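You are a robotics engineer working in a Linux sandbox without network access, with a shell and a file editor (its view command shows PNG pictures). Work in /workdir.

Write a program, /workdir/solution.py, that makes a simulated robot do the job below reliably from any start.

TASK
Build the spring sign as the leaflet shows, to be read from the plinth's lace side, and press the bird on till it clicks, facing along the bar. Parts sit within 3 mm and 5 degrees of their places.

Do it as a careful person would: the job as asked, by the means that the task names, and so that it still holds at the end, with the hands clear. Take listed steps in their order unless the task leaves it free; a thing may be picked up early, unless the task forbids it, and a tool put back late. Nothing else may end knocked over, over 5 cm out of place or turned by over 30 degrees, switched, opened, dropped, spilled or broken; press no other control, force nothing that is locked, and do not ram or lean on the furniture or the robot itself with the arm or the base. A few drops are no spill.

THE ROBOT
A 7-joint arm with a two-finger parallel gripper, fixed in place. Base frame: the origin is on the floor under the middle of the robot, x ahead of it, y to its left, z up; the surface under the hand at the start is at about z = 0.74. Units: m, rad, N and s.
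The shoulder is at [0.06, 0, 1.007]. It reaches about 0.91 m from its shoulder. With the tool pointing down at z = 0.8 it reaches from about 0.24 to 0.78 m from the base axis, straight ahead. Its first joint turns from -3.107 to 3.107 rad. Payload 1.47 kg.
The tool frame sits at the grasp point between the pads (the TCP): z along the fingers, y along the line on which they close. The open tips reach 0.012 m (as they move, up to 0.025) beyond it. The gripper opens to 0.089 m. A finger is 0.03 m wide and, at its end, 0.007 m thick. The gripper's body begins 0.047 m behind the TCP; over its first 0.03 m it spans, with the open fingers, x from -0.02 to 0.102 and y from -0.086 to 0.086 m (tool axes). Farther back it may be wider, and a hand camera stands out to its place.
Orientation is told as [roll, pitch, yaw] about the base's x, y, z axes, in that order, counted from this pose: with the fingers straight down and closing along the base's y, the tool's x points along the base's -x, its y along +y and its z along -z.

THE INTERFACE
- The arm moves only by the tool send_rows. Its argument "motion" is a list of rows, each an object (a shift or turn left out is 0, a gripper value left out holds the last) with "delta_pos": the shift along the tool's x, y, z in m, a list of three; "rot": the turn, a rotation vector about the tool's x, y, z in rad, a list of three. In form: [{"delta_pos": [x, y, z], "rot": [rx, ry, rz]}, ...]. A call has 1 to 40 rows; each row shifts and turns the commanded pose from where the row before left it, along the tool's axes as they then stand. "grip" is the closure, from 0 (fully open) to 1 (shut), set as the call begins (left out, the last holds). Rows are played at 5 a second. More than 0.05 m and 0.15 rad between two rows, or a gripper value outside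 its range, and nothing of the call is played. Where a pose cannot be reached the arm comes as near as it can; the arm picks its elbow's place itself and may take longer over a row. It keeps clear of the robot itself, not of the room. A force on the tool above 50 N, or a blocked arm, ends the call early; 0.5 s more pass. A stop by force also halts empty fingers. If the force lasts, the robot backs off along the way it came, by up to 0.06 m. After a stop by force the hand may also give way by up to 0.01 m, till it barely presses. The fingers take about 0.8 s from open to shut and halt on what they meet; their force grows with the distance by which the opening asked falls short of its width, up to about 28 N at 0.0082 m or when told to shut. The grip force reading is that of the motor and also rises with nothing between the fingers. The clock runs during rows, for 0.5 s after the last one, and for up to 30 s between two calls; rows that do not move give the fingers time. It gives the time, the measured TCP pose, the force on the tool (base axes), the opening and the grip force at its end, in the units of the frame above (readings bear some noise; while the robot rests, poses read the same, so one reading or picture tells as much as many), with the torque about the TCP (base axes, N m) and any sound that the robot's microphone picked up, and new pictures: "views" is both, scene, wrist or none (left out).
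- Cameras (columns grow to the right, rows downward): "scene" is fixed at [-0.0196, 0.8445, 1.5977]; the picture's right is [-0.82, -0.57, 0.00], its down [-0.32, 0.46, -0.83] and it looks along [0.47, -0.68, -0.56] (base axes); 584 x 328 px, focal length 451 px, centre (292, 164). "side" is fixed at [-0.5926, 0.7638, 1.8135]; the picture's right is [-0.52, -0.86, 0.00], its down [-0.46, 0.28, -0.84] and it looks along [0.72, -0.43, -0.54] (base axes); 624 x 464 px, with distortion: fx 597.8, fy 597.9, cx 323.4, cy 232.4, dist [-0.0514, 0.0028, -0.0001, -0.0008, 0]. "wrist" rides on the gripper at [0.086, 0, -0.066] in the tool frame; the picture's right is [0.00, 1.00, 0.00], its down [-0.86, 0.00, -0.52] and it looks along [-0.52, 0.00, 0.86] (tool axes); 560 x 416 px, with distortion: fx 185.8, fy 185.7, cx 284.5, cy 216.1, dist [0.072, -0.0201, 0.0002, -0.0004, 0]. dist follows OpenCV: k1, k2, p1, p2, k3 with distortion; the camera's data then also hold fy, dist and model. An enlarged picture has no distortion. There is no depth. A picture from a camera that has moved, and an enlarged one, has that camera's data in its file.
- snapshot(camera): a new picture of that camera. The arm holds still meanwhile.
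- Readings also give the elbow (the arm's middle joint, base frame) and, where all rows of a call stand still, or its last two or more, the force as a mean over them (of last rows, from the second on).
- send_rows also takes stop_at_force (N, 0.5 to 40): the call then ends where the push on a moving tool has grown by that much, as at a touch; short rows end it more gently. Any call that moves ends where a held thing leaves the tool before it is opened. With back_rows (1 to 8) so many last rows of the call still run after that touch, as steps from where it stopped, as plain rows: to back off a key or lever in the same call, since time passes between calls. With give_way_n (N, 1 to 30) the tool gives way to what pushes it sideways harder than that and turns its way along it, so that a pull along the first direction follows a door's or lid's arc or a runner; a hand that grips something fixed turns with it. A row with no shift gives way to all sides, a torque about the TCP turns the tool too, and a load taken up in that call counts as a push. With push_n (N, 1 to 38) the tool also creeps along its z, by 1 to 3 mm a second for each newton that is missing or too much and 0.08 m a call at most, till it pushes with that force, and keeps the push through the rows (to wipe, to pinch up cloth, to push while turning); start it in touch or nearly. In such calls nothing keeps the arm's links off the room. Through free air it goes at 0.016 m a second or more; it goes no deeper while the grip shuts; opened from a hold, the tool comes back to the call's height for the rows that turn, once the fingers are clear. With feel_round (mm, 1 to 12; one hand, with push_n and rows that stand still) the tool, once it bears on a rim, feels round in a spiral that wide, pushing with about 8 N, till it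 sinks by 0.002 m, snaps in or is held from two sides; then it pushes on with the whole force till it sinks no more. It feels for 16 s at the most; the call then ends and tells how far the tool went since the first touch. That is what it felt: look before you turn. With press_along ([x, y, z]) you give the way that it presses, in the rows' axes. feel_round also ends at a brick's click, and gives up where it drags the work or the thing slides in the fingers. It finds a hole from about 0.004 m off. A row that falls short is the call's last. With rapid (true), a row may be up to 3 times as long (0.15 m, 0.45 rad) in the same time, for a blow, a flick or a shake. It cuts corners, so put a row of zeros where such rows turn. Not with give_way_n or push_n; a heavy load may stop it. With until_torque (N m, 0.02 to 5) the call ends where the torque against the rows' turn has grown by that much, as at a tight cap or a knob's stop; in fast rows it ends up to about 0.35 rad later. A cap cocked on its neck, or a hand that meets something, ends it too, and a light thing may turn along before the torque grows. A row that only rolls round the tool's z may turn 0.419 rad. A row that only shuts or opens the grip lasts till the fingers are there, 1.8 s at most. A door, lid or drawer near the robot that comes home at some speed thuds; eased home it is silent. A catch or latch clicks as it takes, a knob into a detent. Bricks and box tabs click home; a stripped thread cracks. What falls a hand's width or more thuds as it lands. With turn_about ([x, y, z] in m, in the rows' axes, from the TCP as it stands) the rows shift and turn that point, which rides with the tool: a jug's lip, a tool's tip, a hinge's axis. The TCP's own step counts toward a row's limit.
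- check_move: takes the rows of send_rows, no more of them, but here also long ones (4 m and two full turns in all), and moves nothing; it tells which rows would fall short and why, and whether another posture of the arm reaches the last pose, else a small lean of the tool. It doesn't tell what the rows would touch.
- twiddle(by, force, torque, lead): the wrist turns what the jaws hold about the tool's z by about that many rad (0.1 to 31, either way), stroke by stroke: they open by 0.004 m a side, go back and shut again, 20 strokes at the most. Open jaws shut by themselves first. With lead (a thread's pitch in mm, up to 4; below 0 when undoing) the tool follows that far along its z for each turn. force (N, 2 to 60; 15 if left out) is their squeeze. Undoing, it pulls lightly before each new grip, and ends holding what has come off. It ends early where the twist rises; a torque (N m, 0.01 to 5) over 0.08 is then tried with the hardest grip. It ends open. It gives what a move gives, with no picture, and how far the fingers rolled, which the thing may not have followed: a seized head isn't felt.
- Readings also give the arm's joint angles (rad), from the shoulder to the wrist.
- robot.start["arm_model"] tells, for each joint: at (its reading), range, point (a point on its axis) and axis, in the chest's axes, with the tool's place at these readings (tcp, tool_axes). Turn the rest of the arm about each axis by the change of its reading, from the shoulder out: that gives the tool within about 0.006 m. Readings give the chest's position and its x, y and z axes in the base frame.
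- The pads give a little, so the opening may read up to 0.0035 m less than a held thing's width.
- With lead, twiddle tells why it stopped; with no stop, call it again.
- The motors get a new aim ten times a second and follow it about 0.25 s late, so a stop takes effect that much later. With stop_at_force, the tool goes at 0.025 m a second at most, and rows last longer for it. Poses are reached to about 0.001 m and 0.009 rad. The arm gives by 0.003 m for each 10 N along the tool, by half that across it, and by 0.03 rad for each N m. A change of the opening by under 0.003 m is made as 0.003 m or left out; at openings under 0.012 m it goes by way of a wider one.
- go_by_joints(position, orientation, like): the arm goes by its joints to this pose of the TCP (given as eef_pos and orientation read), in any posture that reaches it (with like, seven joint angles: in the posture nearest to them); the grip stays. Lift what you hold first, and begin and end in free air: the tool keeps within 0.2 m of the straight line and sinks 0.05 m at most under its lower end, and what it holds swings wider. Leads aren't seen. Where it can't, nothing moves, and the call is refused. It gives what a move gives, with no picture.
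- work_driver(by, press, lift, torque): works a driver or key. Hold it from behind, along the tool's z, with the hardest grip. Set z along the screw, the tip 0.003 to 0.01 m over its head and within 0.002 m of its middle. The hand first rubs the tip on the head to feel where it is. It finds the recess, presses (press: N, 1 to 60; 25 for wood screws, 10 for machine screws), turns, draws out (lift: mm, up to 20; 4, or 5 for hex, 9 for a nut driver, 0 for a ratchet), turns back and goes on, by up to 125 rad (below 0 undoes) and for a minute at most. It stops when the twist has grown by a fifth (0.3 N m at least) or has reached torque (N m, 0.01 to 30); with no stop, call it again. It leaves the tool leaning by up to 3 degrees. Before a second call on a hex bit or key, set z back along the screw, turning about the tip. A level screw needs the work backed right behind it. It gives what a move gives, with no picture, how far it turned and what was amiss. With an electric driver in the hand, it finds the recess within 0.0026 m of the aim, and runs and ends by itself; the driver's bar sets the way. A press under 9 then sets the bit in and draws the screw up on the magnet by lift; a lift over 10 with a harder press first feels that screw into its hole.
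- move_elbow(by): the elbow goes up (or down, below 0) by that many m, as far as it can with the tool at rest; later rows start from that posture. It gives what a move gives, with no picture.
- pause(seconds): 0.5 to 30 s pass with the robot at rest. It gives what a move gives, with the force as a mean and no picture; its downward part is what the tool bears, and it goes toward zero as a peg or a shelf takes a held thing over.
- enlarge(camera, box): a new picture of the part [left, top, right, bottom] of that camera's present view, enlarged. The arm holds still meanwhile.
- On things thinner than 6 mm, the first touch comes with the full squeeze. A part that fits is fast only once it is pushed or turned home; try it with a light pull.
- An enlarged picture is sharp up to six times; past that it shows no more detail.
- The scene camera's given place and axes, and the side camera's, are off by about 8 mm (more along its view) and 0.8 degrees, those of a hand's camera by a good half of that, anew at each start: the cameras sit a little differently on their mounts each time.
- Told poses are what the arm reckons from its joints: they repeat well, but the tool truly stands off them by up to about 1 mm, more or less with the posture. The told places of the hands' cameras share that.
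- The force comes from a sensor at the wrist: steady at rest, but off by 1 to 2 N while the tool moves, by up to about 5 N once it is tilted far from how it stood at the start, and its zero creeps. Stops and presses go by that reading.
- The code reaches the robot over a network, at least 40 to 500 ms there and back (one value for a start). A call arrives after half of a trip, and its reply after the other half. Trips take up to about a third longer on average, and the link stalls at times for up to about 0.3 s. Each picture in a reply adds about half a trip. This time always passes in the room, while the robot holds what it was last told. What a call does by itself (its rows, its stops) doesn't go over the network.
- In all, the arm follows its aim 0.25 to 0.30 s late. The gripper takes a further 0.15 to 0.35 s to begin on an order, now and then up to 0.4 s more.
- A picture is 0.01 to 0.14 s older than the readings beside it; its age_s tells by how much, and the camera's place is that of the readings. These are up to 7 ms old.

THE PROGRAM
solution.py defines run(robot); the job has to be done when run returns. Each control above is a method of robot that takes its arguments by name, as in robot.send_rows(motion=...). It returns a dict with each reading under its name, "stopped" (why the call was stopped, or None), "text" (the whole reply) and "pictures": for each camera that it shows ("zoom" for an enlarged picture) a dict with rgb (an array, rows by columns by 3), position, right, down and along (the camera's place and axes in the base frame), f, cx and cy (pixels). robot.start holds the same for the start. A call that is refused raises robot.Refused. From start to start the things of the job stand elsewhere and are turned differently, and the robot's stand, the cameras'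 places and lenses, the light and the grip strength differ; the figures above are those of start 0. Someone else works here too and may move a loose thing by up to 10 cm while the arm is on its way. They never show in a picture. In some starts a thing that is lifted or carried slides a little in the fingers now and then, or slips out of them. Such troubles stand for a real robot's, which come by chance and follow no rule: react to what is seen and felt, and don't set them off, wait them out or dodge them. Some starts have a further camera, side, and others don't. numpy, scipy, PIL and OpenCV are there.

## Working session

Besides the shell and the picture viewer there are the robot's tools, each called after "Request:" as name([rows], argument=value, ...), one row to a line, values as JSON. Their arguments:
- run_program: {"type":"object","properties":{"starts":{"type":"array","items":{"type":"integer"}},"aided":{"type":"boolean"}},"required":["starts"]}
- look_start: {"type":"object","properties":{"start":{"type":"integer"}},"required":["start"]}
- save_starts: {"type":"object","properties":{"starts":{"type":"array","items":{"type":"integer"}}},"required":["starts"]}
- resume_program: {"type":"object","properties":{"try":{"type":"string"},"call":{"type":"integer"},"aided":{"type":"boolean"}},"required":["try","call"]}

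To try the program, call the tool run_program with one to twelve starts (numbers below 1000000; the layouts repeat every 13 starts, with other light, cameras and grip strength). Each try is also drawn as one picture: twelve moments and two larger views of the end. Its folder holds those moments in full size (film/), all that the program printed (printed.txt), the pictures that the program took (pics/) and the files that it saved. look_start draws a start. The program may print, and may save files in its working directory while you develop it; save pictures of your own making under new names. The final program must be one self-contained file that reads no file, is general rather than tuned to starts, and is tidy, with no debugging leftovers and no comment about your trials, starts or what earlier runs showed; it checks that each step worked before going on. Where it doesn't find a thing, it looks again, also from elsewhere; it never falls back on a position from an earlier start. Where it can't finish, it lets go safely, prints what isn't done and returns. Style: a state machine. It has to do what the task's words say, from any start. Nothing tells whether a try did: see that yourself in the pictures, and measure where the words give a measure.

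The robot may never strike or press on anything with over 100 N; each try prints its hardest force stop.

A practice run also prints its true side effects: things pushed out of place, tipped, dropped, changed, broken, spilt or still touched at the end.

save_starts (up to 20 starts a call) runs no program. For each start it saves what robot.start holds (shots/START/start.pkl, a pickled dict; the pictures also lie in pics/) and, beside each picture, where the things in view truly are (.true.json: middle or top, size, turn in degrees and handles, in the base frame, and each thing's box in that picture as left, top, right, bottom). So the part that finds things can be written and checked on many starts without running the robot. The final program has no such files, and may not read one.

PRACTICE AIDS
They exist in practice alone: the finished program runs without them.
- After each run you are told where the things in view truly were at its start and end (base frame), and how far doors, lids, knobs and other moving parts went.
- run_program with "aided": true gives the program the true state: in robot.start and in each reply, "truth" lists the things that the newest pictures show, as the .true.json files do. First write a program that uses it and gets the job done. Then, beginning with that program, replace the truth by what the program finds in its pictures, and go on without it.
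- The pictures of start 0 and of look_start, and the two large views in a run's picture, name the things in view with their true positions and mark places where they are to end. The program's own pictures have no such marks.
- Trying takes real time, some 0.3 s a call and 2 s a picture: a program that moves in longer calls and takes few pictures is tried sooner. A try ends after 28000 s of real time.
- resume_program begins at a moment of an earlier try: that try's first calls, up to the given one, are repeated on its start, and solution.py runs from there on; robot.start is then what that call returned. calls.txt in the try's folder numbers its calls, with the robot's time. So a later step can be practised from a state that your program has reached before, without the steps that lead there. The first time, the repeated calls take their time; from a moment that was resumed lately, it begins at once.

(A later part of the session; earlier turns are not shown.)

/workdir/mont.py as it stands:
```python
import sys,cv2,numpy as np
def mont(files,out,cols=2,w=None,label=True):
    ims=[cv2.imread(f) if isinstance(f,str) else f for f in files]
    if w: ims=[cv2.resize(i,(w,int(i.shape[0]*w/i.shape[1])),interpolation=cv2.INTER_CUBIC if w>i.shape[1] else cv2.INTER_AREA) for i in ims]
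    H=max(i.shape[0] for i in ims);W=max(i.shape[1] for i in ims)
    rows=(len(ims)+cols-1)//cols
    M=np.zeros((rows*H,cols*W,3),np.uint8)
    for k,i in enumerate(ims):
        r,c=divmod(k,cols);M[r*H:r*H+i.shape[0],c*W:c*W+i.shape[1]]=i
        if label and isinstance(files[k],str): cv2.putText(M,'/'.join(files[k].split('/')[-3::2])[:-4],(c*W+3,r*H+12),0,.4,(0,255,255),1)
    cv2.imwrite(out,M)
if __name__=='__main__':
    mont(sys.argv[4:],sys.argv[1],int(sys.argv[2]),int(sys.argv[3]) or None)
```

View /workdir/v/a.png

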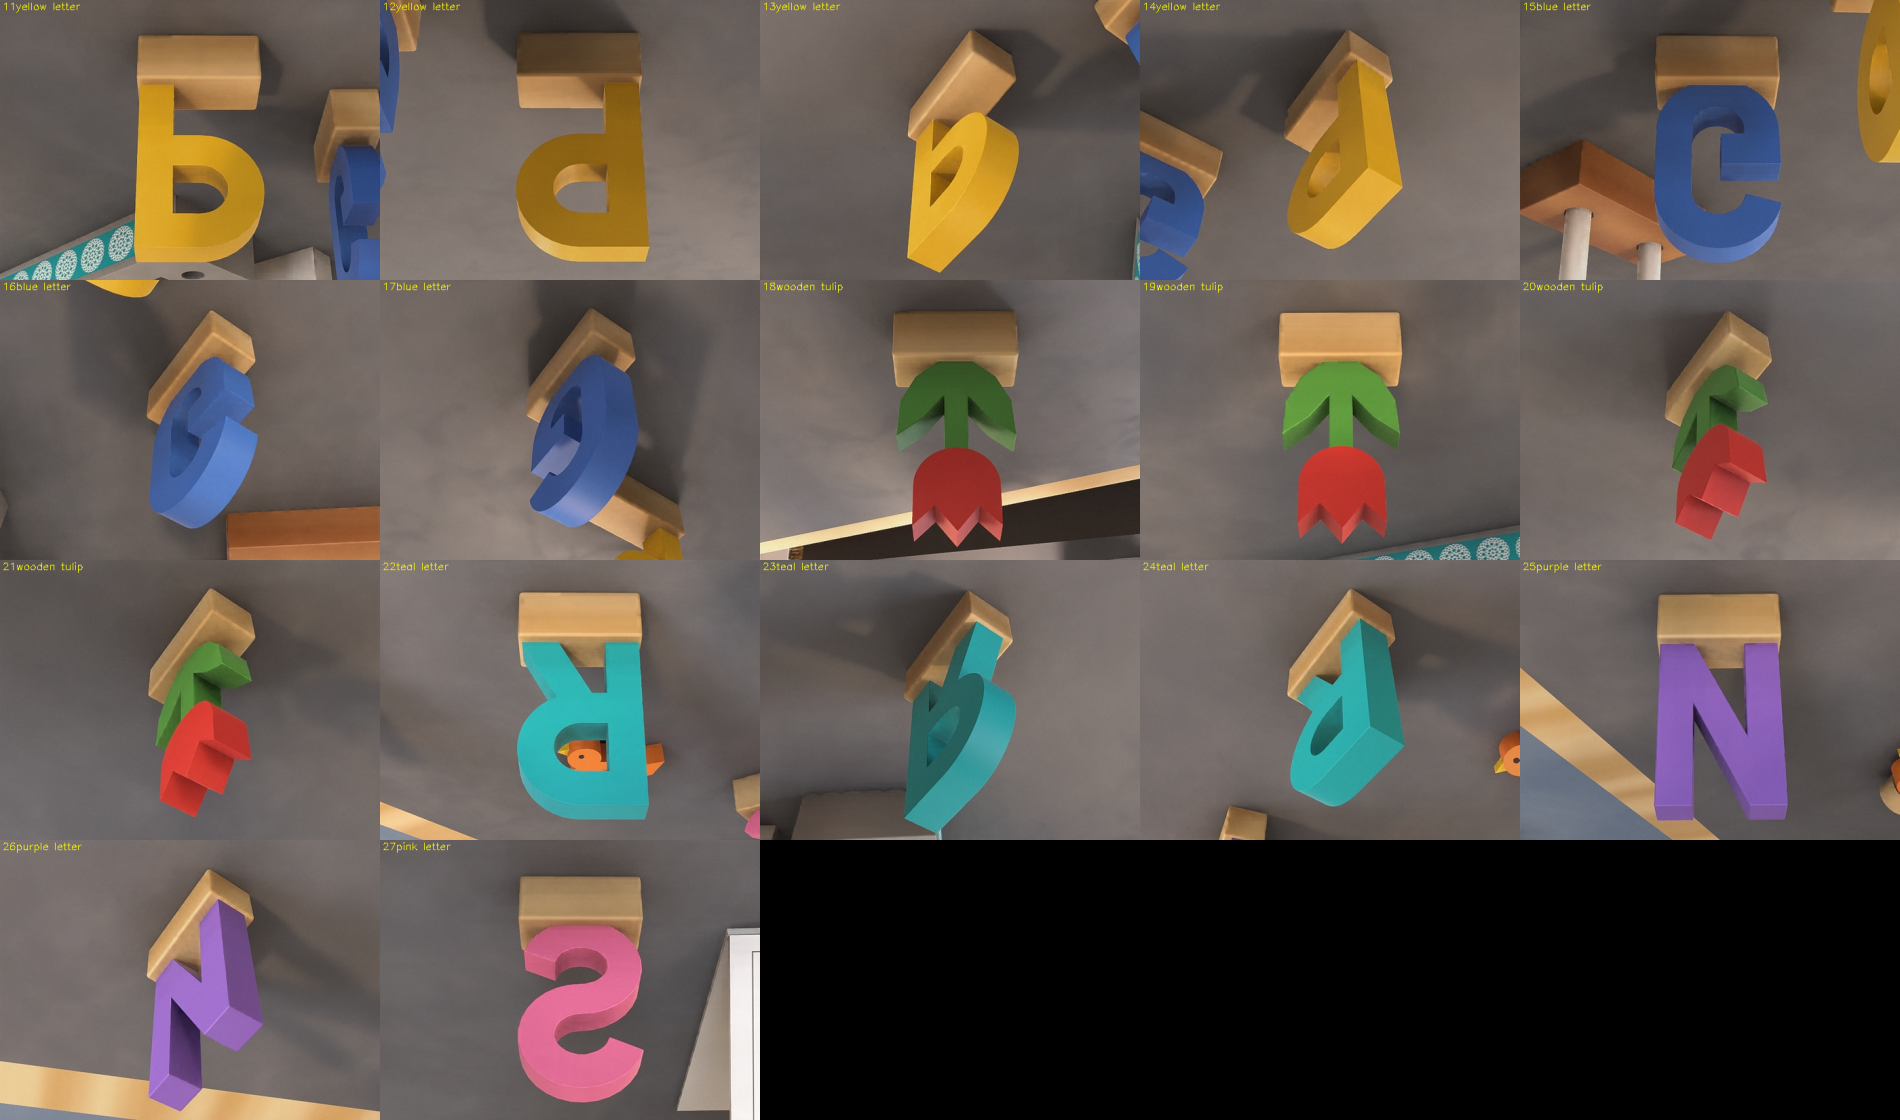

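View /workdir/v/b.png

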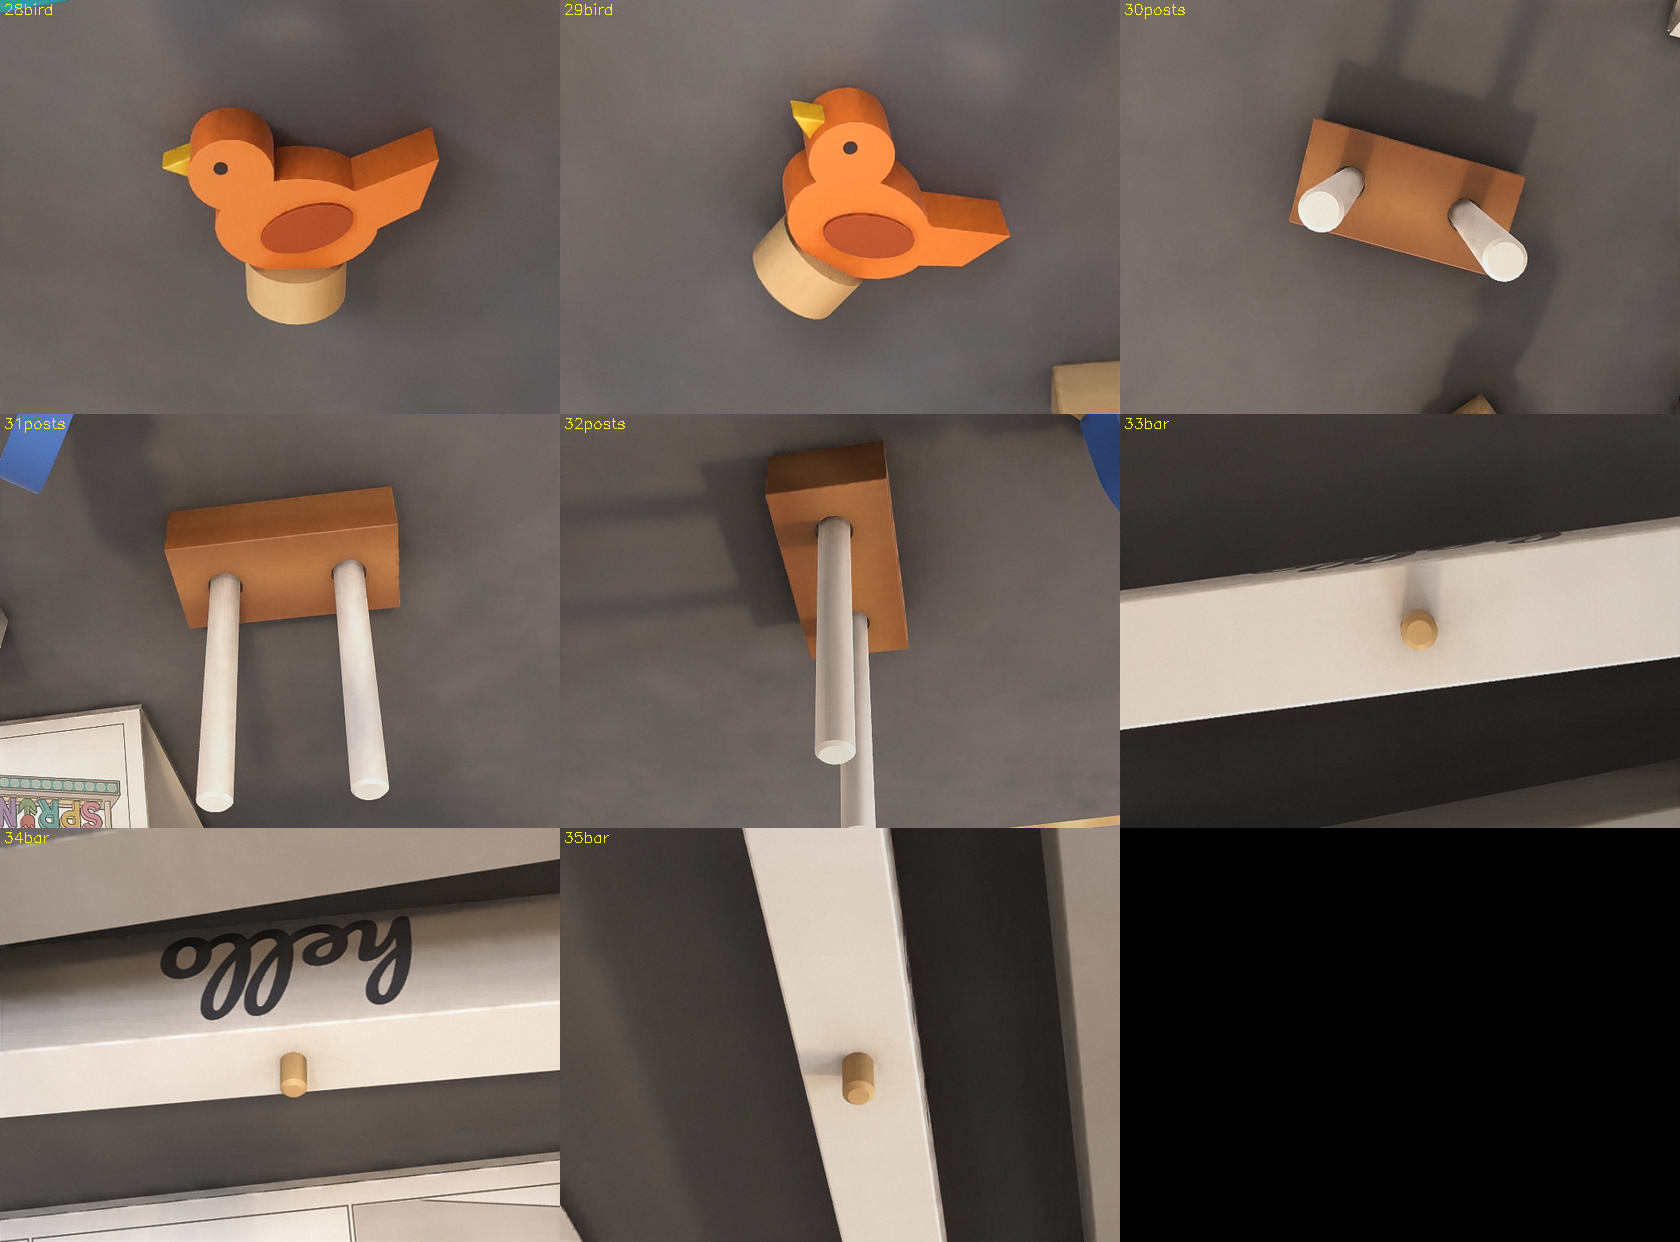

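View /workdir/v/c.png

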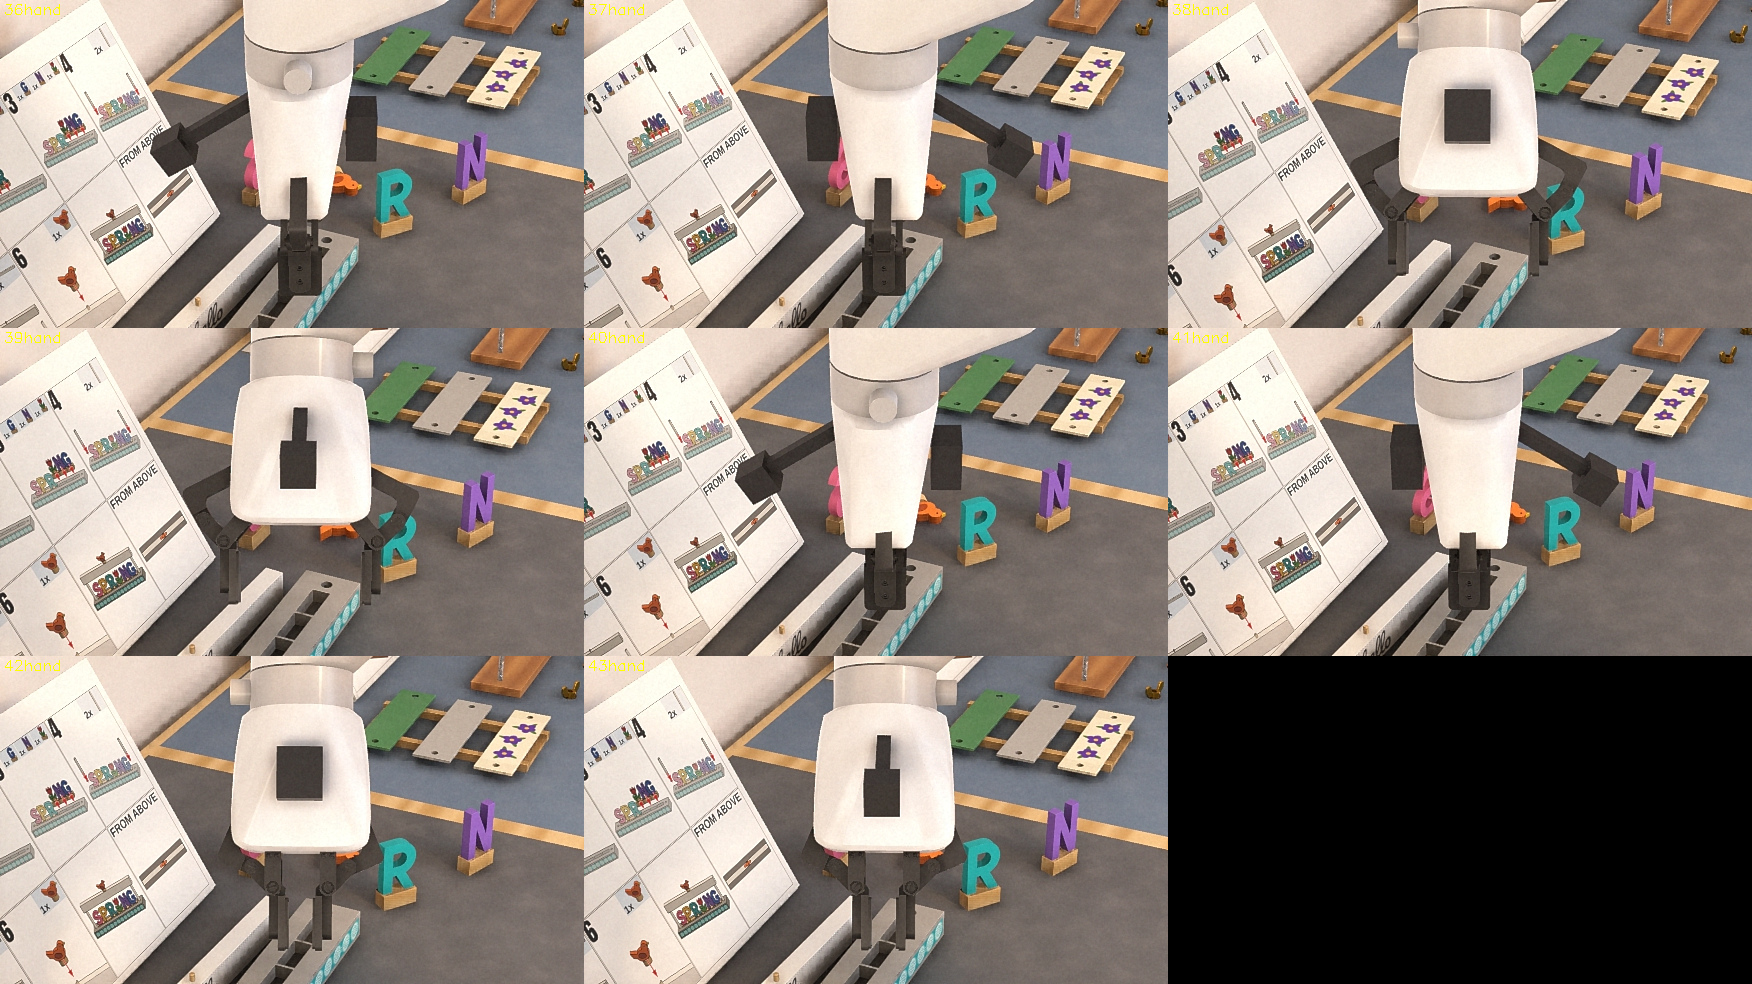

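```bash
cd /workdir; cat > dev/a_geom.py <<'E'
import cv2
import numpy as np
from scipy import ndimage
from scipy.spatial.transform import Rotation

MM = 0.001
UP = np.array([0.0, 0.0, 1.0])


# ---------------------------------------------------------------- geometry

def unit(v):
    v = np.asarray(v, float)
    return v / np.linalg.norm(v)


def rot(v):
    return cv2.Rodrigues(np.array(v, float))[0]


def rotvec(R):
    return Rotation.from_matrix(R).as_rotvec()


def wrap(a):
    return (a + np.pi) % (2 * np.pi) - np.pi


def frame(p=(0, 0, 0), R=None):
    T = np.eye(4)
    T[:3, 3] = p
    if R is not None:
        T[:3, :3] = R
    return T


def flat_frame(x, y, z, yaw):
    return frame((x, y, z), rot((0, 0, yaw)))


def turned(v):
    return frame(R=rot(v))


def inv(T):
    return frame(-T[:3, :3].T @ T[:3, 3], T[:3, :3].T)


def apply(T, X):
    return np.asarray(X) @ T[:3, :3].T + T[:3, 3]


def shifted(T, d):
    return frame(T[:3, 3] + d, T[:3, :3])


def yaw_of(T):
    return np.arctan2(T[1, 0], T[0, 0])


def lean_of(T):
    return np.arccos(np.clip(T[2, 2], -1, 1))


def apart(A, B):
    """Distance and angle between two frames."""
    return np.linalg.norm(A[:3, 3] - B[:3, 3]), np.linalg.norm(rotvec(A[:3, :3].T @ B[:3, :3]))


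def blend(A, B, s):
    w = rotvec(A[:3, :3].T @ B[:3, :3])
    return frame(A[:3, 3] + s * (B[:3, 3] - A[:3, 3]), A[:3, :3] @ rot(s * w))


E
cat > dev/t1.py <<'E'
import sys;sys.path.insert(0,'dev')
from a_geom import *
import pickle
from scipy.optimize import least_squares
sys.path.insert(0,'.')
from mont import mont
L=pickle.load(open('runs/005_start0/log.pkl','rb'))
def camT(p):
    return frame(p['position'],Rotation.from_matrix(np.array([p['right'],p['down'],p['along']]).T).as_matrix())
for l in L[:12]:
    print(np.round((inv(frame(l['p'],l['R']))@camT(l['pic']))[:3].ravel(),4), l['pic']['f'])
def pj(p,T,X):
    Y=apply(inv(T),X);return Y[:,:2]/Y[:,2:]*p['f']+[p['cx'],p['cy']]
def rect(p,T,F,xr,yr,s=5000):
    xs=np.arange(xr[0],xr[1],1/s);ys=np.arange(yr[1],yr[0],-1/s)
    X,Y=np.meshgrid(xs,ys);U=pj(p,T,apply(F,np.c_[X.ravel(),Y.ravel(),0*X.ravel()])).reshape(*X.shape,2).astype(np.float32)
    return cv2.remap(p['rgb'],U[...,0]-.5,U[...,1]-.5,cv2.INTER_CUBIC)
F=flat_frame(.637,.005,.772,np.radians(-79))
mont([rect(l['pic'],camT(l['pic']),F,(-.19,.19),(-.045,.045),2400)[...,::-1] for l in L[:11]],'v/a.png',2)
E
python3 dev/t1.py
```

```text
[ 9.000e-04 -8.546e-01 -5.193e-01  8.680e-02  1.000e+00  1.800e-03
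 -1.200e-03 -6.000e-04  2.000e-03 -5.193e-01  8.546e-01 -6.740e-02] 696.7
[ 8.000e-04 -8.570e-01 -5.154e-01  8.640e-02  1.000e+00  5.000e-04
  7.000e-04  9.000e-04 -4.000e-04 -5.154e-01  8.570e-01 -6.700e-02] 867.4
[-2.000e-04 -8.550e-01 -5.187e-01  8.640e-02  1.000e+00 -4.000e-04
  3.000e-04 -8.000e-04 -5.000e-04 -5.187e-01  8.550e-01 -6.700e-02] 866.8
[ 1.000e-04 -8.570e-01 -5.153e-01  8.650e-02  1.000e+00 -4.000e-04
  1.000e-03  8.000e-04 -1.100e-03 -5.153e-01  8.570e-01 -6.740e-02] 691.4
[-1.200e-03 -8.561e-01 -5.168e-01  8.730e-02  1.000e+00 -2.000e-04
 -2.000e-03  1.000e-04  1.600e-03 -5.168e-01  8.561e-01 -6.690e-02] 690.9
[-1.600e-03 -8.561e-01 -5.168e-01  8.740e-02  1.000e+00 -3.000e-04
 -2.500e-03  1.000e-04  2.000e-03 -5.168e-01  8.561e-01 -6.640e-02] 691.4
[-2.000e-03 -8.565e-01 -5.161e-01  8.730e-02  1.000e+00 -4.000e-04
 -3.200e-03  0.000e+00  2.500e-03 -5.161e-01  8.565e-01 -6.670e-02] 696.7
[-6.000e-04 -8.555e-01 -5.178e-01  8.560e-02  1.000e+00 -1.500e-03
  1.300e-03  0.000e+00 -1.900e-03 -5.178e-01  8.555e-01 -6.670e-02] 888.0
[ 3.000e-04 -8.559e-01 -5.171e-01  8.560e-02  1.000e+00 -1.300e-03
  2.800e-03 -5.000e-04 -3.000e-03 -5.171e-01  8.559e-01 -6.700e-02] 897.7
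[-8.000e-04 -8.550e-01 -5.186e-01  8.710e-02  1.000e+00  1.000e-04
 -1.800e-03 -5.000e-04  1.600e-03 -5.186e-01  8.550e-01 -6.700e-02] 393.5
[-5.000e-04 -8.544e-01 -5.196e-01  8.590e-02  1.000e+00 -5.000e-04
 -2.000e-04 -2.000e-04 -0.000e+00 -5.196e-01  8.544e-01 -6.680e-02] 420.3
[-8.000e-04 -8.566e-01 -5.159e-01  8.520e-02  1.000e+00 -1.300e-03
  7.000e-04  5.000e-04 -1.300e-03 -5.159e-01  8.566e-01 -6.670e-02] 988.5
```

View /workdir/v/a.png

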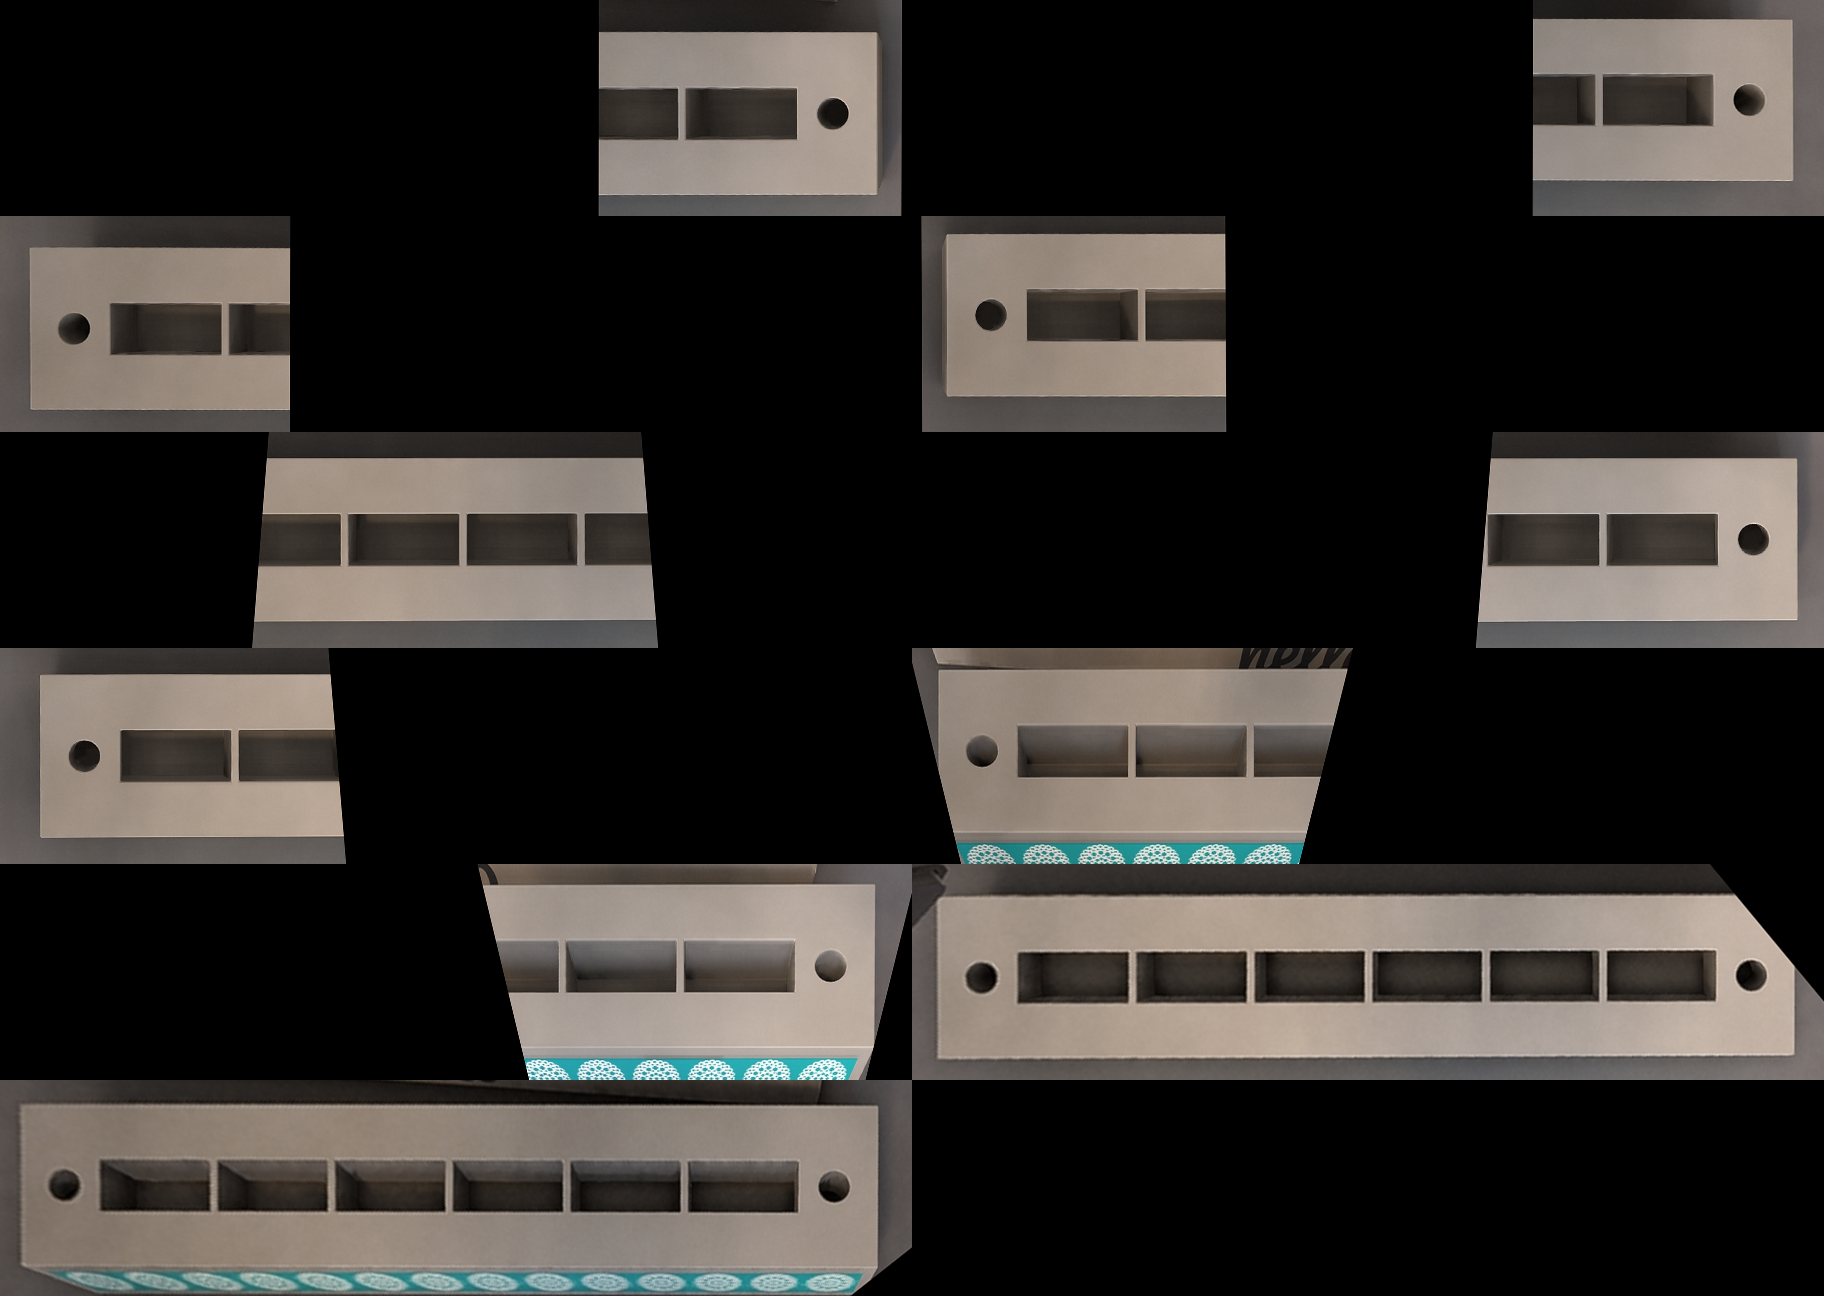

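```bash
cd /workdir; cat > dev/t2.py <<'E'
import sys;sys.path.insert(0,'dev')
from a_geom import *
import pickle
np.set_printoptions(suppress=True,linewidth=200,precision=2)
L=pickle.load(open('runs/005_start0/log.pkl','rb'))
def camT(p):
    return frame(p['position'],Rotation.from_matrix(np.array([p['right'],p['down'],p['along']]).T).as_matrix())
Ms=[inv(frame(l['p'],l['R']))@camT(l['pic']) for l in L[:36]]
M=frame(np.mean([m[:3,3] for m in Ms],0),Rotation.from_matrix([m[:3,:3] for m in Ms]).mean().as_matrix());print(M*1000)
for l in L[:36]:
    A=frame(l['p'],l['R']);B=camT(l['pic'])@inv(M);C=camT(l['full'])@inv(M)
    print(l['tag'].ljust(14),l['p'],np.degrees(yaw_of(A)).round(),(B[:3,3]-A[:3,3])*1000,rotvec(B[:3,:3]@A[:3,:3].T)*1000,(B[:3,3]-C[:3,3])*1000,rotvec(B[:3,:3]@C[:3,:3].T)*1000)
E
python3 dev/t2.py
```

```text
[[  -0.43 -855.81 -517.29   86.21]
 [1000.     -0.48   -0.02   -0.05]
 [  -0.23 -517.29  855.81  -66.99]
 [   0.      0.      0.   1000.  ]]
plinth         [ 0.66 -0.11  0.88] -79.0 [ 0.67 -0.22  0.66] [ 2.72 -1.49  1.69] [ 0.01 -0.    0.09] [-0.06 -0.1  -0.02]
plinth         [ 0.65 -0.08  0.93] 101.0 [ 0.99  0.5  -0.24] [2.2  0.43 1.23] [0.  0.  0.1] [0. 0. 0.]
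plinth         [0.62 0.09 0.93] -79.0 [0.73 0.04 0.11] [1.58 0.55 0.26] [ 0.  -0.   0.1] [ 0.01 -0.08  0.04]
plinth         [0.62 0.12 0.88] 101.0 [0.89 0.65 0.26] [ 2.47 -0.44  0.43] [0.01 0.   0.1 ] [ 0.01 -0.11  0.02]
plinth         [ 0.6  -0.    0.88] 11.0 [1.11 0.27 0.24] [ 2.03 -0.16 -0.09] [ 0.11 -0.1   0.09] [ 0.01 -0.1   0.  ]
plinth         [ 0.62 -0.13  0.88] 11.0 [ 1.29  0.33 -0.16] [ 2.56 -0.07 -0.3 ] [-0.01  0.1  -0.09] [0.05 0.12 0.1 ]
plinth         [0.58 0.13 0.88] 11.0 [1.15 0.48 0.01] [ 3.34 -0.69 -0.5 ] [-0.01 -0.06  0.  ] [ 0.28  0.08 -0.27]
plinth         [0.54 0.09 0.92] -169.0 [0.61 0.27 0.02] [ 1.7  -0.3   0.38] [ 0.   -0.    0.01] [-0.11 -0.12 -0.01]
plinth         [ 0.57 -0.11  0.92] -169.0 [ 0.56 -0.05  0.22] [2.28 0.7  1.67] [ 0.   -0.01  0.01] [ 0.02 -0.07 -0.08]
plinth         [0.63 0.01 0.98] -39.0 [0.95 0.05 0.37] [2.43 0.03 0.09] [ 0.  0. -0.] [-0.01  0.   -0.08]
plinth         [ 0.58 -0.06  0.98] -131.0 [0.47 0.22 0.11] [ 1.94 -1.89 -0.14] [ 0.01 -0.    0.01] [-0.   -0.1  -0.02]
yellow letter  [0.4  0.29 0.9 ] 148.0 [ 1.12 -0.06  0.08] [1.73 0.77 0.23] [0.  0.  0.1] [0. 0. 0.]
yellow letter  [0.56 0.19 0.9 ] -32.0 [ 0.08 -0.01  0.2 ] [ 2.28 -1.1   0.03] [-0.  -0.   0.1] [ 0.09 -0.07  0.03]
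yellow letter  [0.48 0.26 0.89] 92.0 [1.04 0.35 0.05] [ 2.14 -1.09  0.91] [0.01 0.   0.1 ] [ 0.03 -0.04  0.03]
yellow letter  [0.48 0.22 0.89] -88.0 [ 0.69 -0.02  0.46] [ 2.51 -1.52 -0.45] [0.01 0.   0.01] [ 0.07 -0.12  0.01]
blue letter    [0.5  0.19 0.9 ] -121.0 [0.61 0.24 0.38] [1.74 0.36 0.28] [ 0.11 -0.01  0.11] [ 0.08 -0.05 -0.12]
blue letter    [0.54 0.27 0.9 ] -176.0 [0.5  0.34 0.39] [ 2.41 -1.61 -0.09] [0.   0.   0.01] [ 0.09 -0.07 -0.02]
blue letter    [0.57 0.27 0.9 ] 4.0 [1.01 0.18 0.2 ] [ 2.59 -1.39 -0.15] [ 0.  -0.   0.1] [-0.   -0.    0.05]
wooden tulip   [0.47 0.03 0.9 ] -14.0 [0.31 0.33 0.27] [ 2.77 -0.94 -0.17] [ 0.    0.   -0.01] [-0.02 -0.13 -0.  ]
wooden tulip   [0.28 0.08 0.9 ] 166.0 [ 0.8   0.04 -0.01] [ 1.6   0.19 -0.11] [-0.   -0.01 -0.  ] [-0.06  0.06 -0.04]
wooden tulip   [0.38 0.04 0.9 ] -69.0 [0.7  0.08 0.73] [ 3.32 -0.79 -0.62] [ 0.  -0.   0.1] [-0.   -0.07  0.01]
wooden tulip   [0.37 0.07 0.9 ] 110.0 [ 0.68  0.5  -0.14] [2.42 0.03 0.46] [0.01 0.   0.  ] [ 0.02 -0.09  0.03]
teal letter    [ 0.56 -0.21  0.9 ] 153.0 [0.75 0.17 0.1 ] [ 2.54 -0.27 -0.37] [ 0.   -0.    0.01] [-0.01 -0.06 -0.01]
teal letter    [ 0.64 -0.27  0.89] -83.0 [0.65 0.23 0.54] [ 0.81 -0.21  1.66] [0.01 0.   0.1 ] [ 0.01 -0.12  0.01]
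teal letter    [ 0.64 -0.23  0.89] 97.0 [ 0.63  0.6  -0.11] [ 1.96 -0.44 -0.47] [ 0.01 -0.    0.1 ] [-0.03 -0.09  0.08]
purple letter  [ 0.51 -0.35  0.9 ] 168.0 [ 0.93 -0.1   0.19] [1.63 0.2  0.81] [0.   0.   0.11] [-0.04 -0.04  0.02]
purple letter  [ 0.6  -0.36  0.9 ] 112.0 [ 0.64  0.2  -0.36] [ 1.37 -0.14  0.79] [ 0.  0. -0.] [-0.02  0.06  0.06]
pink letter    [ 0.73 -0.23  0.9 ] -172.0 [1.05 0.09 0.07] [ 1.43 -0.77  0.95] [ 0.   -0.1   0.11] [-0.04 -0.1  -0.01]
bird           [ 0.69 -0.25  0.88] 141.0 [0.48 0.02 0.  ] [ 2.05 -0.07 -0.32] [-0.   -0.01  0.01] [-0.04 -0.12 -0.12]
bird           [ 0.68 -0.29  0.88] 180.0 [0.85 0.2  0.25] [ 1.55 -1.11  0.3 ] [ 0.   -0.    0.11] [-0.05 -0.14  0.  ]
posts          [0.62 0.32 0.95] 23.0 [1.13 0.47 0.25] [ 2.56 -1.09  0.27] [ 0.01 -0.   -0.  ] [ 0.01 -0.05  0.07]
posts          [0.54 0.34 0.97] 179.0 [ 0.81  0.19 -0.09] [2.1  0.09 0.71] [ 0.   -0.01  0.  ] [-0.03 -0.04 -0.09]
posts          [0.65 0.23 0.97] -92.0 [0.91 0.11 0.37] [ 2.03 -1.6   0.24] [-0.01  0.   -0.  ] [-0.    0.03  0.04]
bar            [0.67 0.04 0.88] 0.0 [1.21 0.49 0.46] [ 2.35 -0.17 -0.86] [0.01 0.1  0.09] [ 0.01 -0.1   0.1 ]
bar            [0.62 0.04 0.92] -180.0 [ 0.88 -0.25  0.04] [ 1.63 -0.03  0.28] [ 0.   -0.    0.11] [ 0.04 -0.06 -0.03]
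bar            [ 0.71 -0.01  0.9 ] -92.0 [0.43 0.01 0.44] [ 1.18 -0.14  1.04] [0.01 0.   0.1 ] [ 0.03 -0.12  0.  ]
```

```bash
cd /workdir; cat > dev/b_solid.py <<'E'
# ---------------------------------------------------------------- shapes

def rectangle(x0, x1, y0, y1):
    return np.array([[x0, y0], [x1, y0], [x1, y1], [x0, y1]], float)


def circle(x, y, radius, n=24):
    a = np.arange(n) * 2 * np.pi / n
    return np.c_[x + radius * np.cos(a), y + radius * np.sin(a)]


def in_loops(P, A, B):
    """Which 2-D points lie inside the outline made of the segments A to B."""
    y = P[:, 1:2]
    x = A[:, 0] + (y - A[:, 1]) * (B[:, 0] - A[:, 0]) / (B[:, 1] - A[:, 1] + 1e-15)
    return (((A[:, 1] > y) != (B[:, 1] > y)) & (P[:, :1] < x)).sum(1) % 2 == 1


class Prism:
    """An outline with holes (mm), drawn out from lo to hi along the part's z or y."""

    def __init__(self, loops, lo, hi, colour=None, along="z", edges="all"):
        self.colour, self.edges = colour, edges
        self.T = np.eye(4) if along == "z" else turned((np.pi / 2, 0, 0))
        self.lo, self.hi = lo * MM, hi * MM
        self.loops = []
        for i, loop in enumerate(loops):
            loop = np.reshape(loop, (-1, 2)) * MM
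            area = cv2.contourArea(loop.astype(np.float32), True)
            self.loops.append(loop if (area > 0) == (i == 0) else loop[::-1])
        self.A = np.vstack(self.loops)
        self.B = np.vstack([np.roll(loop, -1, 0) for loop in self.loops])
        d = self.B - self.A
        self.N = np.c_[d[:, 1], -d[:, 0]] / np.linalg.norm(d, axis=1)[:, None]
        ends = np.cumsum([len(loop) for loop in self.loops])[:-1]
        self.N_before = np.vstack([np.roll(n, 1, 0) for n in np.split(self.N, ends)])

    def lifted(self, P, z):
        return apply(self.T, np.c_[P, np.full(len(P), z)])

    def corners(self):
        return np.vstack([self.lifted(self.A, self.lo), self.lifted(self.A, self.hi)])

    def edge_list(self):
        """Rows of (start, end, normal on one side, normal on the other) for each edge."""
        side, before = self.lifted(self.N, 0), self.lifted(self.N_before, 0)
        cap = np.tile(self.T[:3, 2], (len(side), 1))
        kinds = {
            "top": (self.lifted(self.A, self.hi), self.lifted(self.B, self.hi), side, cap),
            "side": (self.lifted(self.A, self.lo), self.lifted(self.A, self.hi), side, before),
            "bottom": (self.lifted(self.A, self.lo), self.lifted(self.B, self.lo), side, -cap)}
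        return [np.stack(e, 1) for kind, e in kinds.items() if self.edges == "all" or kind in self.edges]

    def hides(self, X, eye):
        """Which of the points (in the part's frame) the prism hides from the eye."""
        Ti = inv(self.T)
        P, eye = apply(Ti, X), apply(Ti, eye)
        D = eye - P + 1e-12
        E = self.B - self.A
        wx, wy = self.A[:, 0] - P[:, :1], self.A[:, 1] - P[:, 1:2]
        det = D[:, :1] * E[:, 1] - D[:, 1:2] * E[:, 0] + 1e-18
        t = (wx * E[:, 1] - wy * E[:, 0]) / det
        s = (wx * D[:, 1:2] - wy * D[:, :1]) / det
        z = P[:, 2:] + t * D[:, 2:]
        hit = ((t > 0) & (t < 1) & (s >= 0) & (s <= 1) & (z > self.lo) & (z < self.hi)).any(1)
        t = (np.where(D[:, 2] > 0, self.hi, self.lo) - P[:, 2]) / D[:, 2]
        return hit | ((t > 0) & (t < 1) & in_loops(P[:, :2] + t[:, None] * D[:, :2], self.A, self.B))


def block(x0, x1, y0, y1, z0, z1, colour=None, edges="all"):
    return Prism([rectangle(x0, x1, y0, y1)], z0, z1, colour, edges=edges)


class Shape:
    """A rigid thing made of prisms, with points strung along its edges."""

    def __init__(self, prisms, spacing=1.5):
        self.prisms = prisms
        self.corners = np.vstack([p.corners() for p in prisms])
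        self.lo, self.hi = self.corners.min(0), self.corners.max(0)
        self.middle = (self.lo + self.hi) / 2
        self.radius = np.linalg.norm(self.corners - self.middle, axis=1).max()
        rows, colours = [], []
        for prism in prisms:
            for edges in prism.edge_list():
                for a, b, n1, n2 in edges:
                    n = max(1, round(np.linalg.norm(b - a) / MM / spacing))
                    rows += [(a + (b - a) * (i + 0.5) / n, unit(b - a), n1, n2) for i in range(n)]
                    colours += [prism.colour] * n
        self.X, self.tangent, self.n1, self.n2 = np.reshape(rows, (-1, 4, 3)).transpose(1, 0, 2)
        self.colours = np.array(colours)
        self.sharp = (self.n1 * self.n2).sum(1) < 0.8

    def hides(self, X, eye):
        hit = np.zeros(len(X), bool)
        D = eye - X
        s = np.clip(((self.middle - X) * D).sum(1) / (D * D).sum(1), 0, 1)
        near = np.linalg.norm(X + s[:, None] * D - self.middle, axis=1) < self.radius
        if near.any():
            for prism in self.prisms:
                hit[near] |= prism.hides(X[near], eye)
        return hit

    def edges_seen(self, eye):
        """Indices of the edge points that show from the eye, and which of them are outline."""
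        V = eye - self.X
        f1, f2 = (V * self.n1).sum(1) > 0, (V * self.n2).sum(1) > 0
        i = np.flatnonzero((f1 != f2) | (self.sharp & f1))
        i = i[~self.hides(self.X[i] + 0.15 * MM * (self.n1[i] + self.n2[i]), eye)]
        return i, f1[i] != f2[i]


E
cat > dev/t3.py <<'E'
exec(open('dev/a_geom.py').read());exec(open('dev/b_solid.py').read())
import pickle,sys
sys.path.insert(0,'.')
from mont import mont
from scipy.optimize import least_squares
np.set_printoptions(suppress=True,linewidth=200,precision=3)
def camT(p):
    return frame(p['position'],Rotation.from_matrix(np.array([p['right'],p['down'],p['along']]).T).as_matrix())
def pj(p,T,X):
    Y=apply(inv(T),X);return Y[:,:2]/Y[:,2:]*p['f']+[p['cx'],p['cy']]
def rect(p,T,F,xr,yr,s=5000):
    xs=np.arange(xr[0],xr[1],1/s);ys=np.arange(yr[1],yr[0],-1/s)
    X,Y=np.meshgrid(xs,ys);U=pj(p,T,apply(F,np.c_[X.ravel(),Y.ravel(),0*X.ravel()])).reshape(*X.shape,2).astype(np.float32)
    return cv2.remap(p['rgb'],U[...,0]-.5,U[...,1]-.5,cv2.INTER_CUBIC)
def search(p,U,N,W):
    if 'im' not in p: p['im']=cv2.GaussianBlur(p['rgb'].astype(np.float32),(0,0),.7)
    s=np.arange(-W-1,W+1.01,.5);Tn=N[:,::-1]*[1,-1];prof=0
    for k in(-1.5,0,1.5):
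        Q=(U[:,None]+s[None,:,None]*N[:,None]+k*Tn[:,None]-.5).astype(np.float32)
        prof=prof+cv2.remap(p['im'],Q[...,0],Q[...,1],cv2.INTER_LINEAR,borderMode=cv2.BORDER_REPLICATE)/3
    g=np.linalg.norm(prof[:,2:]-prof[:,:-2],axis=2);s=s[1:-1]
    pk=(g[:,1:-1]>=g[:,2:])&(g[:,1:-1]>g[:,:-2])
    j=(g[:,1:-1]*pk*np.exp(-.5*(s[1:-1]/W)**2)).argmax(1)+1;i=np.arange(len(U))
    a,b,c=g[i,j-1],g[i,j],g[i,j+1]
    return s[j]+.25*np.clip((a-c)/(a-2*b+c-1e-9),-1,1),b*pk[i,j-1]
def six(x): return frame(x[:3],rot(x[3:6]))
M0=frame([.086,0,-.066],Rotation.from_matrix(np.array([[0,1,0],[-.856,0,-.517],[-.517,0,.856]]).T).as_matrix())
if __name__=='__main__':
  L=pickle.load(open('runs/005_start0/log.pkl','rb'))[:11]
  def plinth(d):
    l,w,sl,sw,pitch,hx,hr=d
    loops=[rectangle(-l/2,l/2,-w/2,w/2)]+[rectangle((i-2.5)*pitch-sl/2,(i-2.5)*pitch+sl/2,-sw/2,sw/2) for i in range(6)]+[circle(s*hx,0,hr) for s in(-1,1)]
    return Prism(loops,0,32,edges=('top',))
  d0=np.array([350,66,45,21,48.2,157,6.4])
  S=Shape([plinth(d0)],2);P0=plinth(d0)
  # sample points as linear function of dims
  def pts(d):
    P=plinth(d);out=[]
    for a,b,a0,b0 in zip(P.A,P.B,P0.A,P0.B):
        n=max(1,round(np.linalg.norm(b0-a0)/MM/2));out+=[a+(b-a)*(i+.5)/n for i in range(n)]
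    return np.c_[out,np.full(len(out),.032)]
  X0=pts(d0);JX=np.stack([pts(d0+e)-X0 for e in np.eye(7)],-1)
  for src in('cam','eef'):
    base=[camT(l['pic']) if src=='cam' else frame(l['p'],l['R'])@M0 for l in L]
    x=np.r_[np.zeros(6),.637,.005,.74,np.radians(-79),np.zeros(7),np.zeros(6*len(L))]
    def state(x,i): return base[i]@six(x[17+6*i:23+6*i])@six(x[:6]),flat_frame(*x[6:10]),X0+JX@x[10:17]
    for it,W in enumerate([25,25,15,10,6,4,3,3,3]):
        C=[]
        for i,l in enumerate(L):
            p=l['pic'];Tc,F,X=state(x,i);U=pj(p,Tc,apply(F,X));D=pj(p,Tc,apply(F,X+1e-4*S.tangent))-U;N=D[:,::-1]*[1,-1]/np.linalg.norm(D,axis=1)[:,None]
            k=np.flatnonzero((U>6).all(1)&(U<[554,408]).all(1));s,g=search(p,U[k],N[k],W);ok=g>4;k=k[ok]
            C.append((k,U[k]+s[ok,None]*N[k],N[k]))
        def res(x,split=False):
            r=[]
            for i,(k,U,N) in enumerate(C):
                Tc,F,X=state(x,i);r.append(((pj(L[i]['pic'],Tc,apply(F,X[k]))-U)*N).sum(1))
            if split: return r
            r=np.concatenate(r);sc=W/5;r=np.sign(r)*sc*np.sqrt(np.log1p((r/sc)**2))
            return np.r_[r,x[:3]/.005,x[3:6]/.01,x[10:17]*([50,50,5,5,5,5,5] if it>3 else 100),(x[17:].reshape(-1,6)/[.0003,.0003,.0003,.001,.001,.001]).ravel()*(2 if it>3 else 20)]
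        x=least_squares(res,x,x_scale='jac',max_nfev=8).x
    print(src,'cam',x[:6]*1000,'pl',x[6:9]*1000,np.degrees(x[9]),'dims',d0+x[10:17])
    print(x[17:].reshape(-1,6)*1000);print([round(float(np.median(abs(r))),2) for r in res(x,True)])
    pickle.dump(x,open(f'dev/cal_{src}.pkl','wb'))
E
time python3 dev/t3.py
```

```text
cam cam [-4.478  0.196  5.283  6.45   7.746  2.089] pl [637.827   5.351 740.048] -78.94635924234852 dims [349.999  66.     44.965  20.934  48.024 157.096   6.373]
[[-0.094 -0.093  0.031  0.259 -0.255  0.216]
 [-0.007  0.097 -0.275 -0.437  0.053 -0.09 ]
 [ 0.029  0.034  0.082  0.034 -0.025  0.186]
 [-0.082 -0.038 -0.118  0.069 -0.17  -0.052]
 [ 0.055  0.065 -0.011 -0.275  0.16   0.153]
 [ 0.093 -0.011 -0.011 -0.068  0.224  0.316]
 [ 0.014  0.067  0.042 -0.254  0.049  0.171]
 [ 0.047  0.025 -0.01  -0.075  0.204 -0.524]
 [ 0.005 -0.028 -0.003  0.134  0.018 -0.694]
 [ 0.031 -0.084  0.066  0.331  0.011  0.536]
 [-0.095 -0.036  0.213  0.298 -0.25  -0.212]]
[0.12, 0.22, 0.14, 0.2, 0.28, 0.27, 0.18, 0.08, 0.07, 0.13, 0.12]
eef cam [-4.5   -0.05   4.188  4.766  7.814  2.989] pl [636.951   4.767 739.852] -78.96859250124113 dims [349.997  66.006  44.967  20.939  48.017 157.091   6.372]
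[[-0.043 -0.088 -0.258  0.211  0.02  -0.182]
 [-0.012 -0.051 -0.124  0.133  0.186 -0.325]
 [ 0.134  0.056  0.047 -0.053  0.266  0.218]
 [ 0.001 -0.004 -0.139  0.038  0.038 -0.073]
 [ 0.114  0.136 -0.006 -0.43   0.239  0.135]
 [ 0.084 -0.083  0.164  0.075  0.192  0.343]
 [-0.124 -0.028  0.133 -0.026 -0.317  0.214]
 [ 0.019  0.059  0.03  -0.012  0.13  -0.089]
 [-0.058 -0.063 -0.085  0.351 -0.154 -0.533]
 [-0.012 -0.01   0.028 -0.066 -0.222  0.329]
 [-0.107  0.076  0.213 -0.209 -0.357 -0.029]]
[0.17, 0.13, 0.13, 0.21, 0.23, 0.24, 0.15, 0.1, 0.09, 0.12, 0.12]
real	0m11.147s
user	0m19.513s
sys	0m0.310s
```

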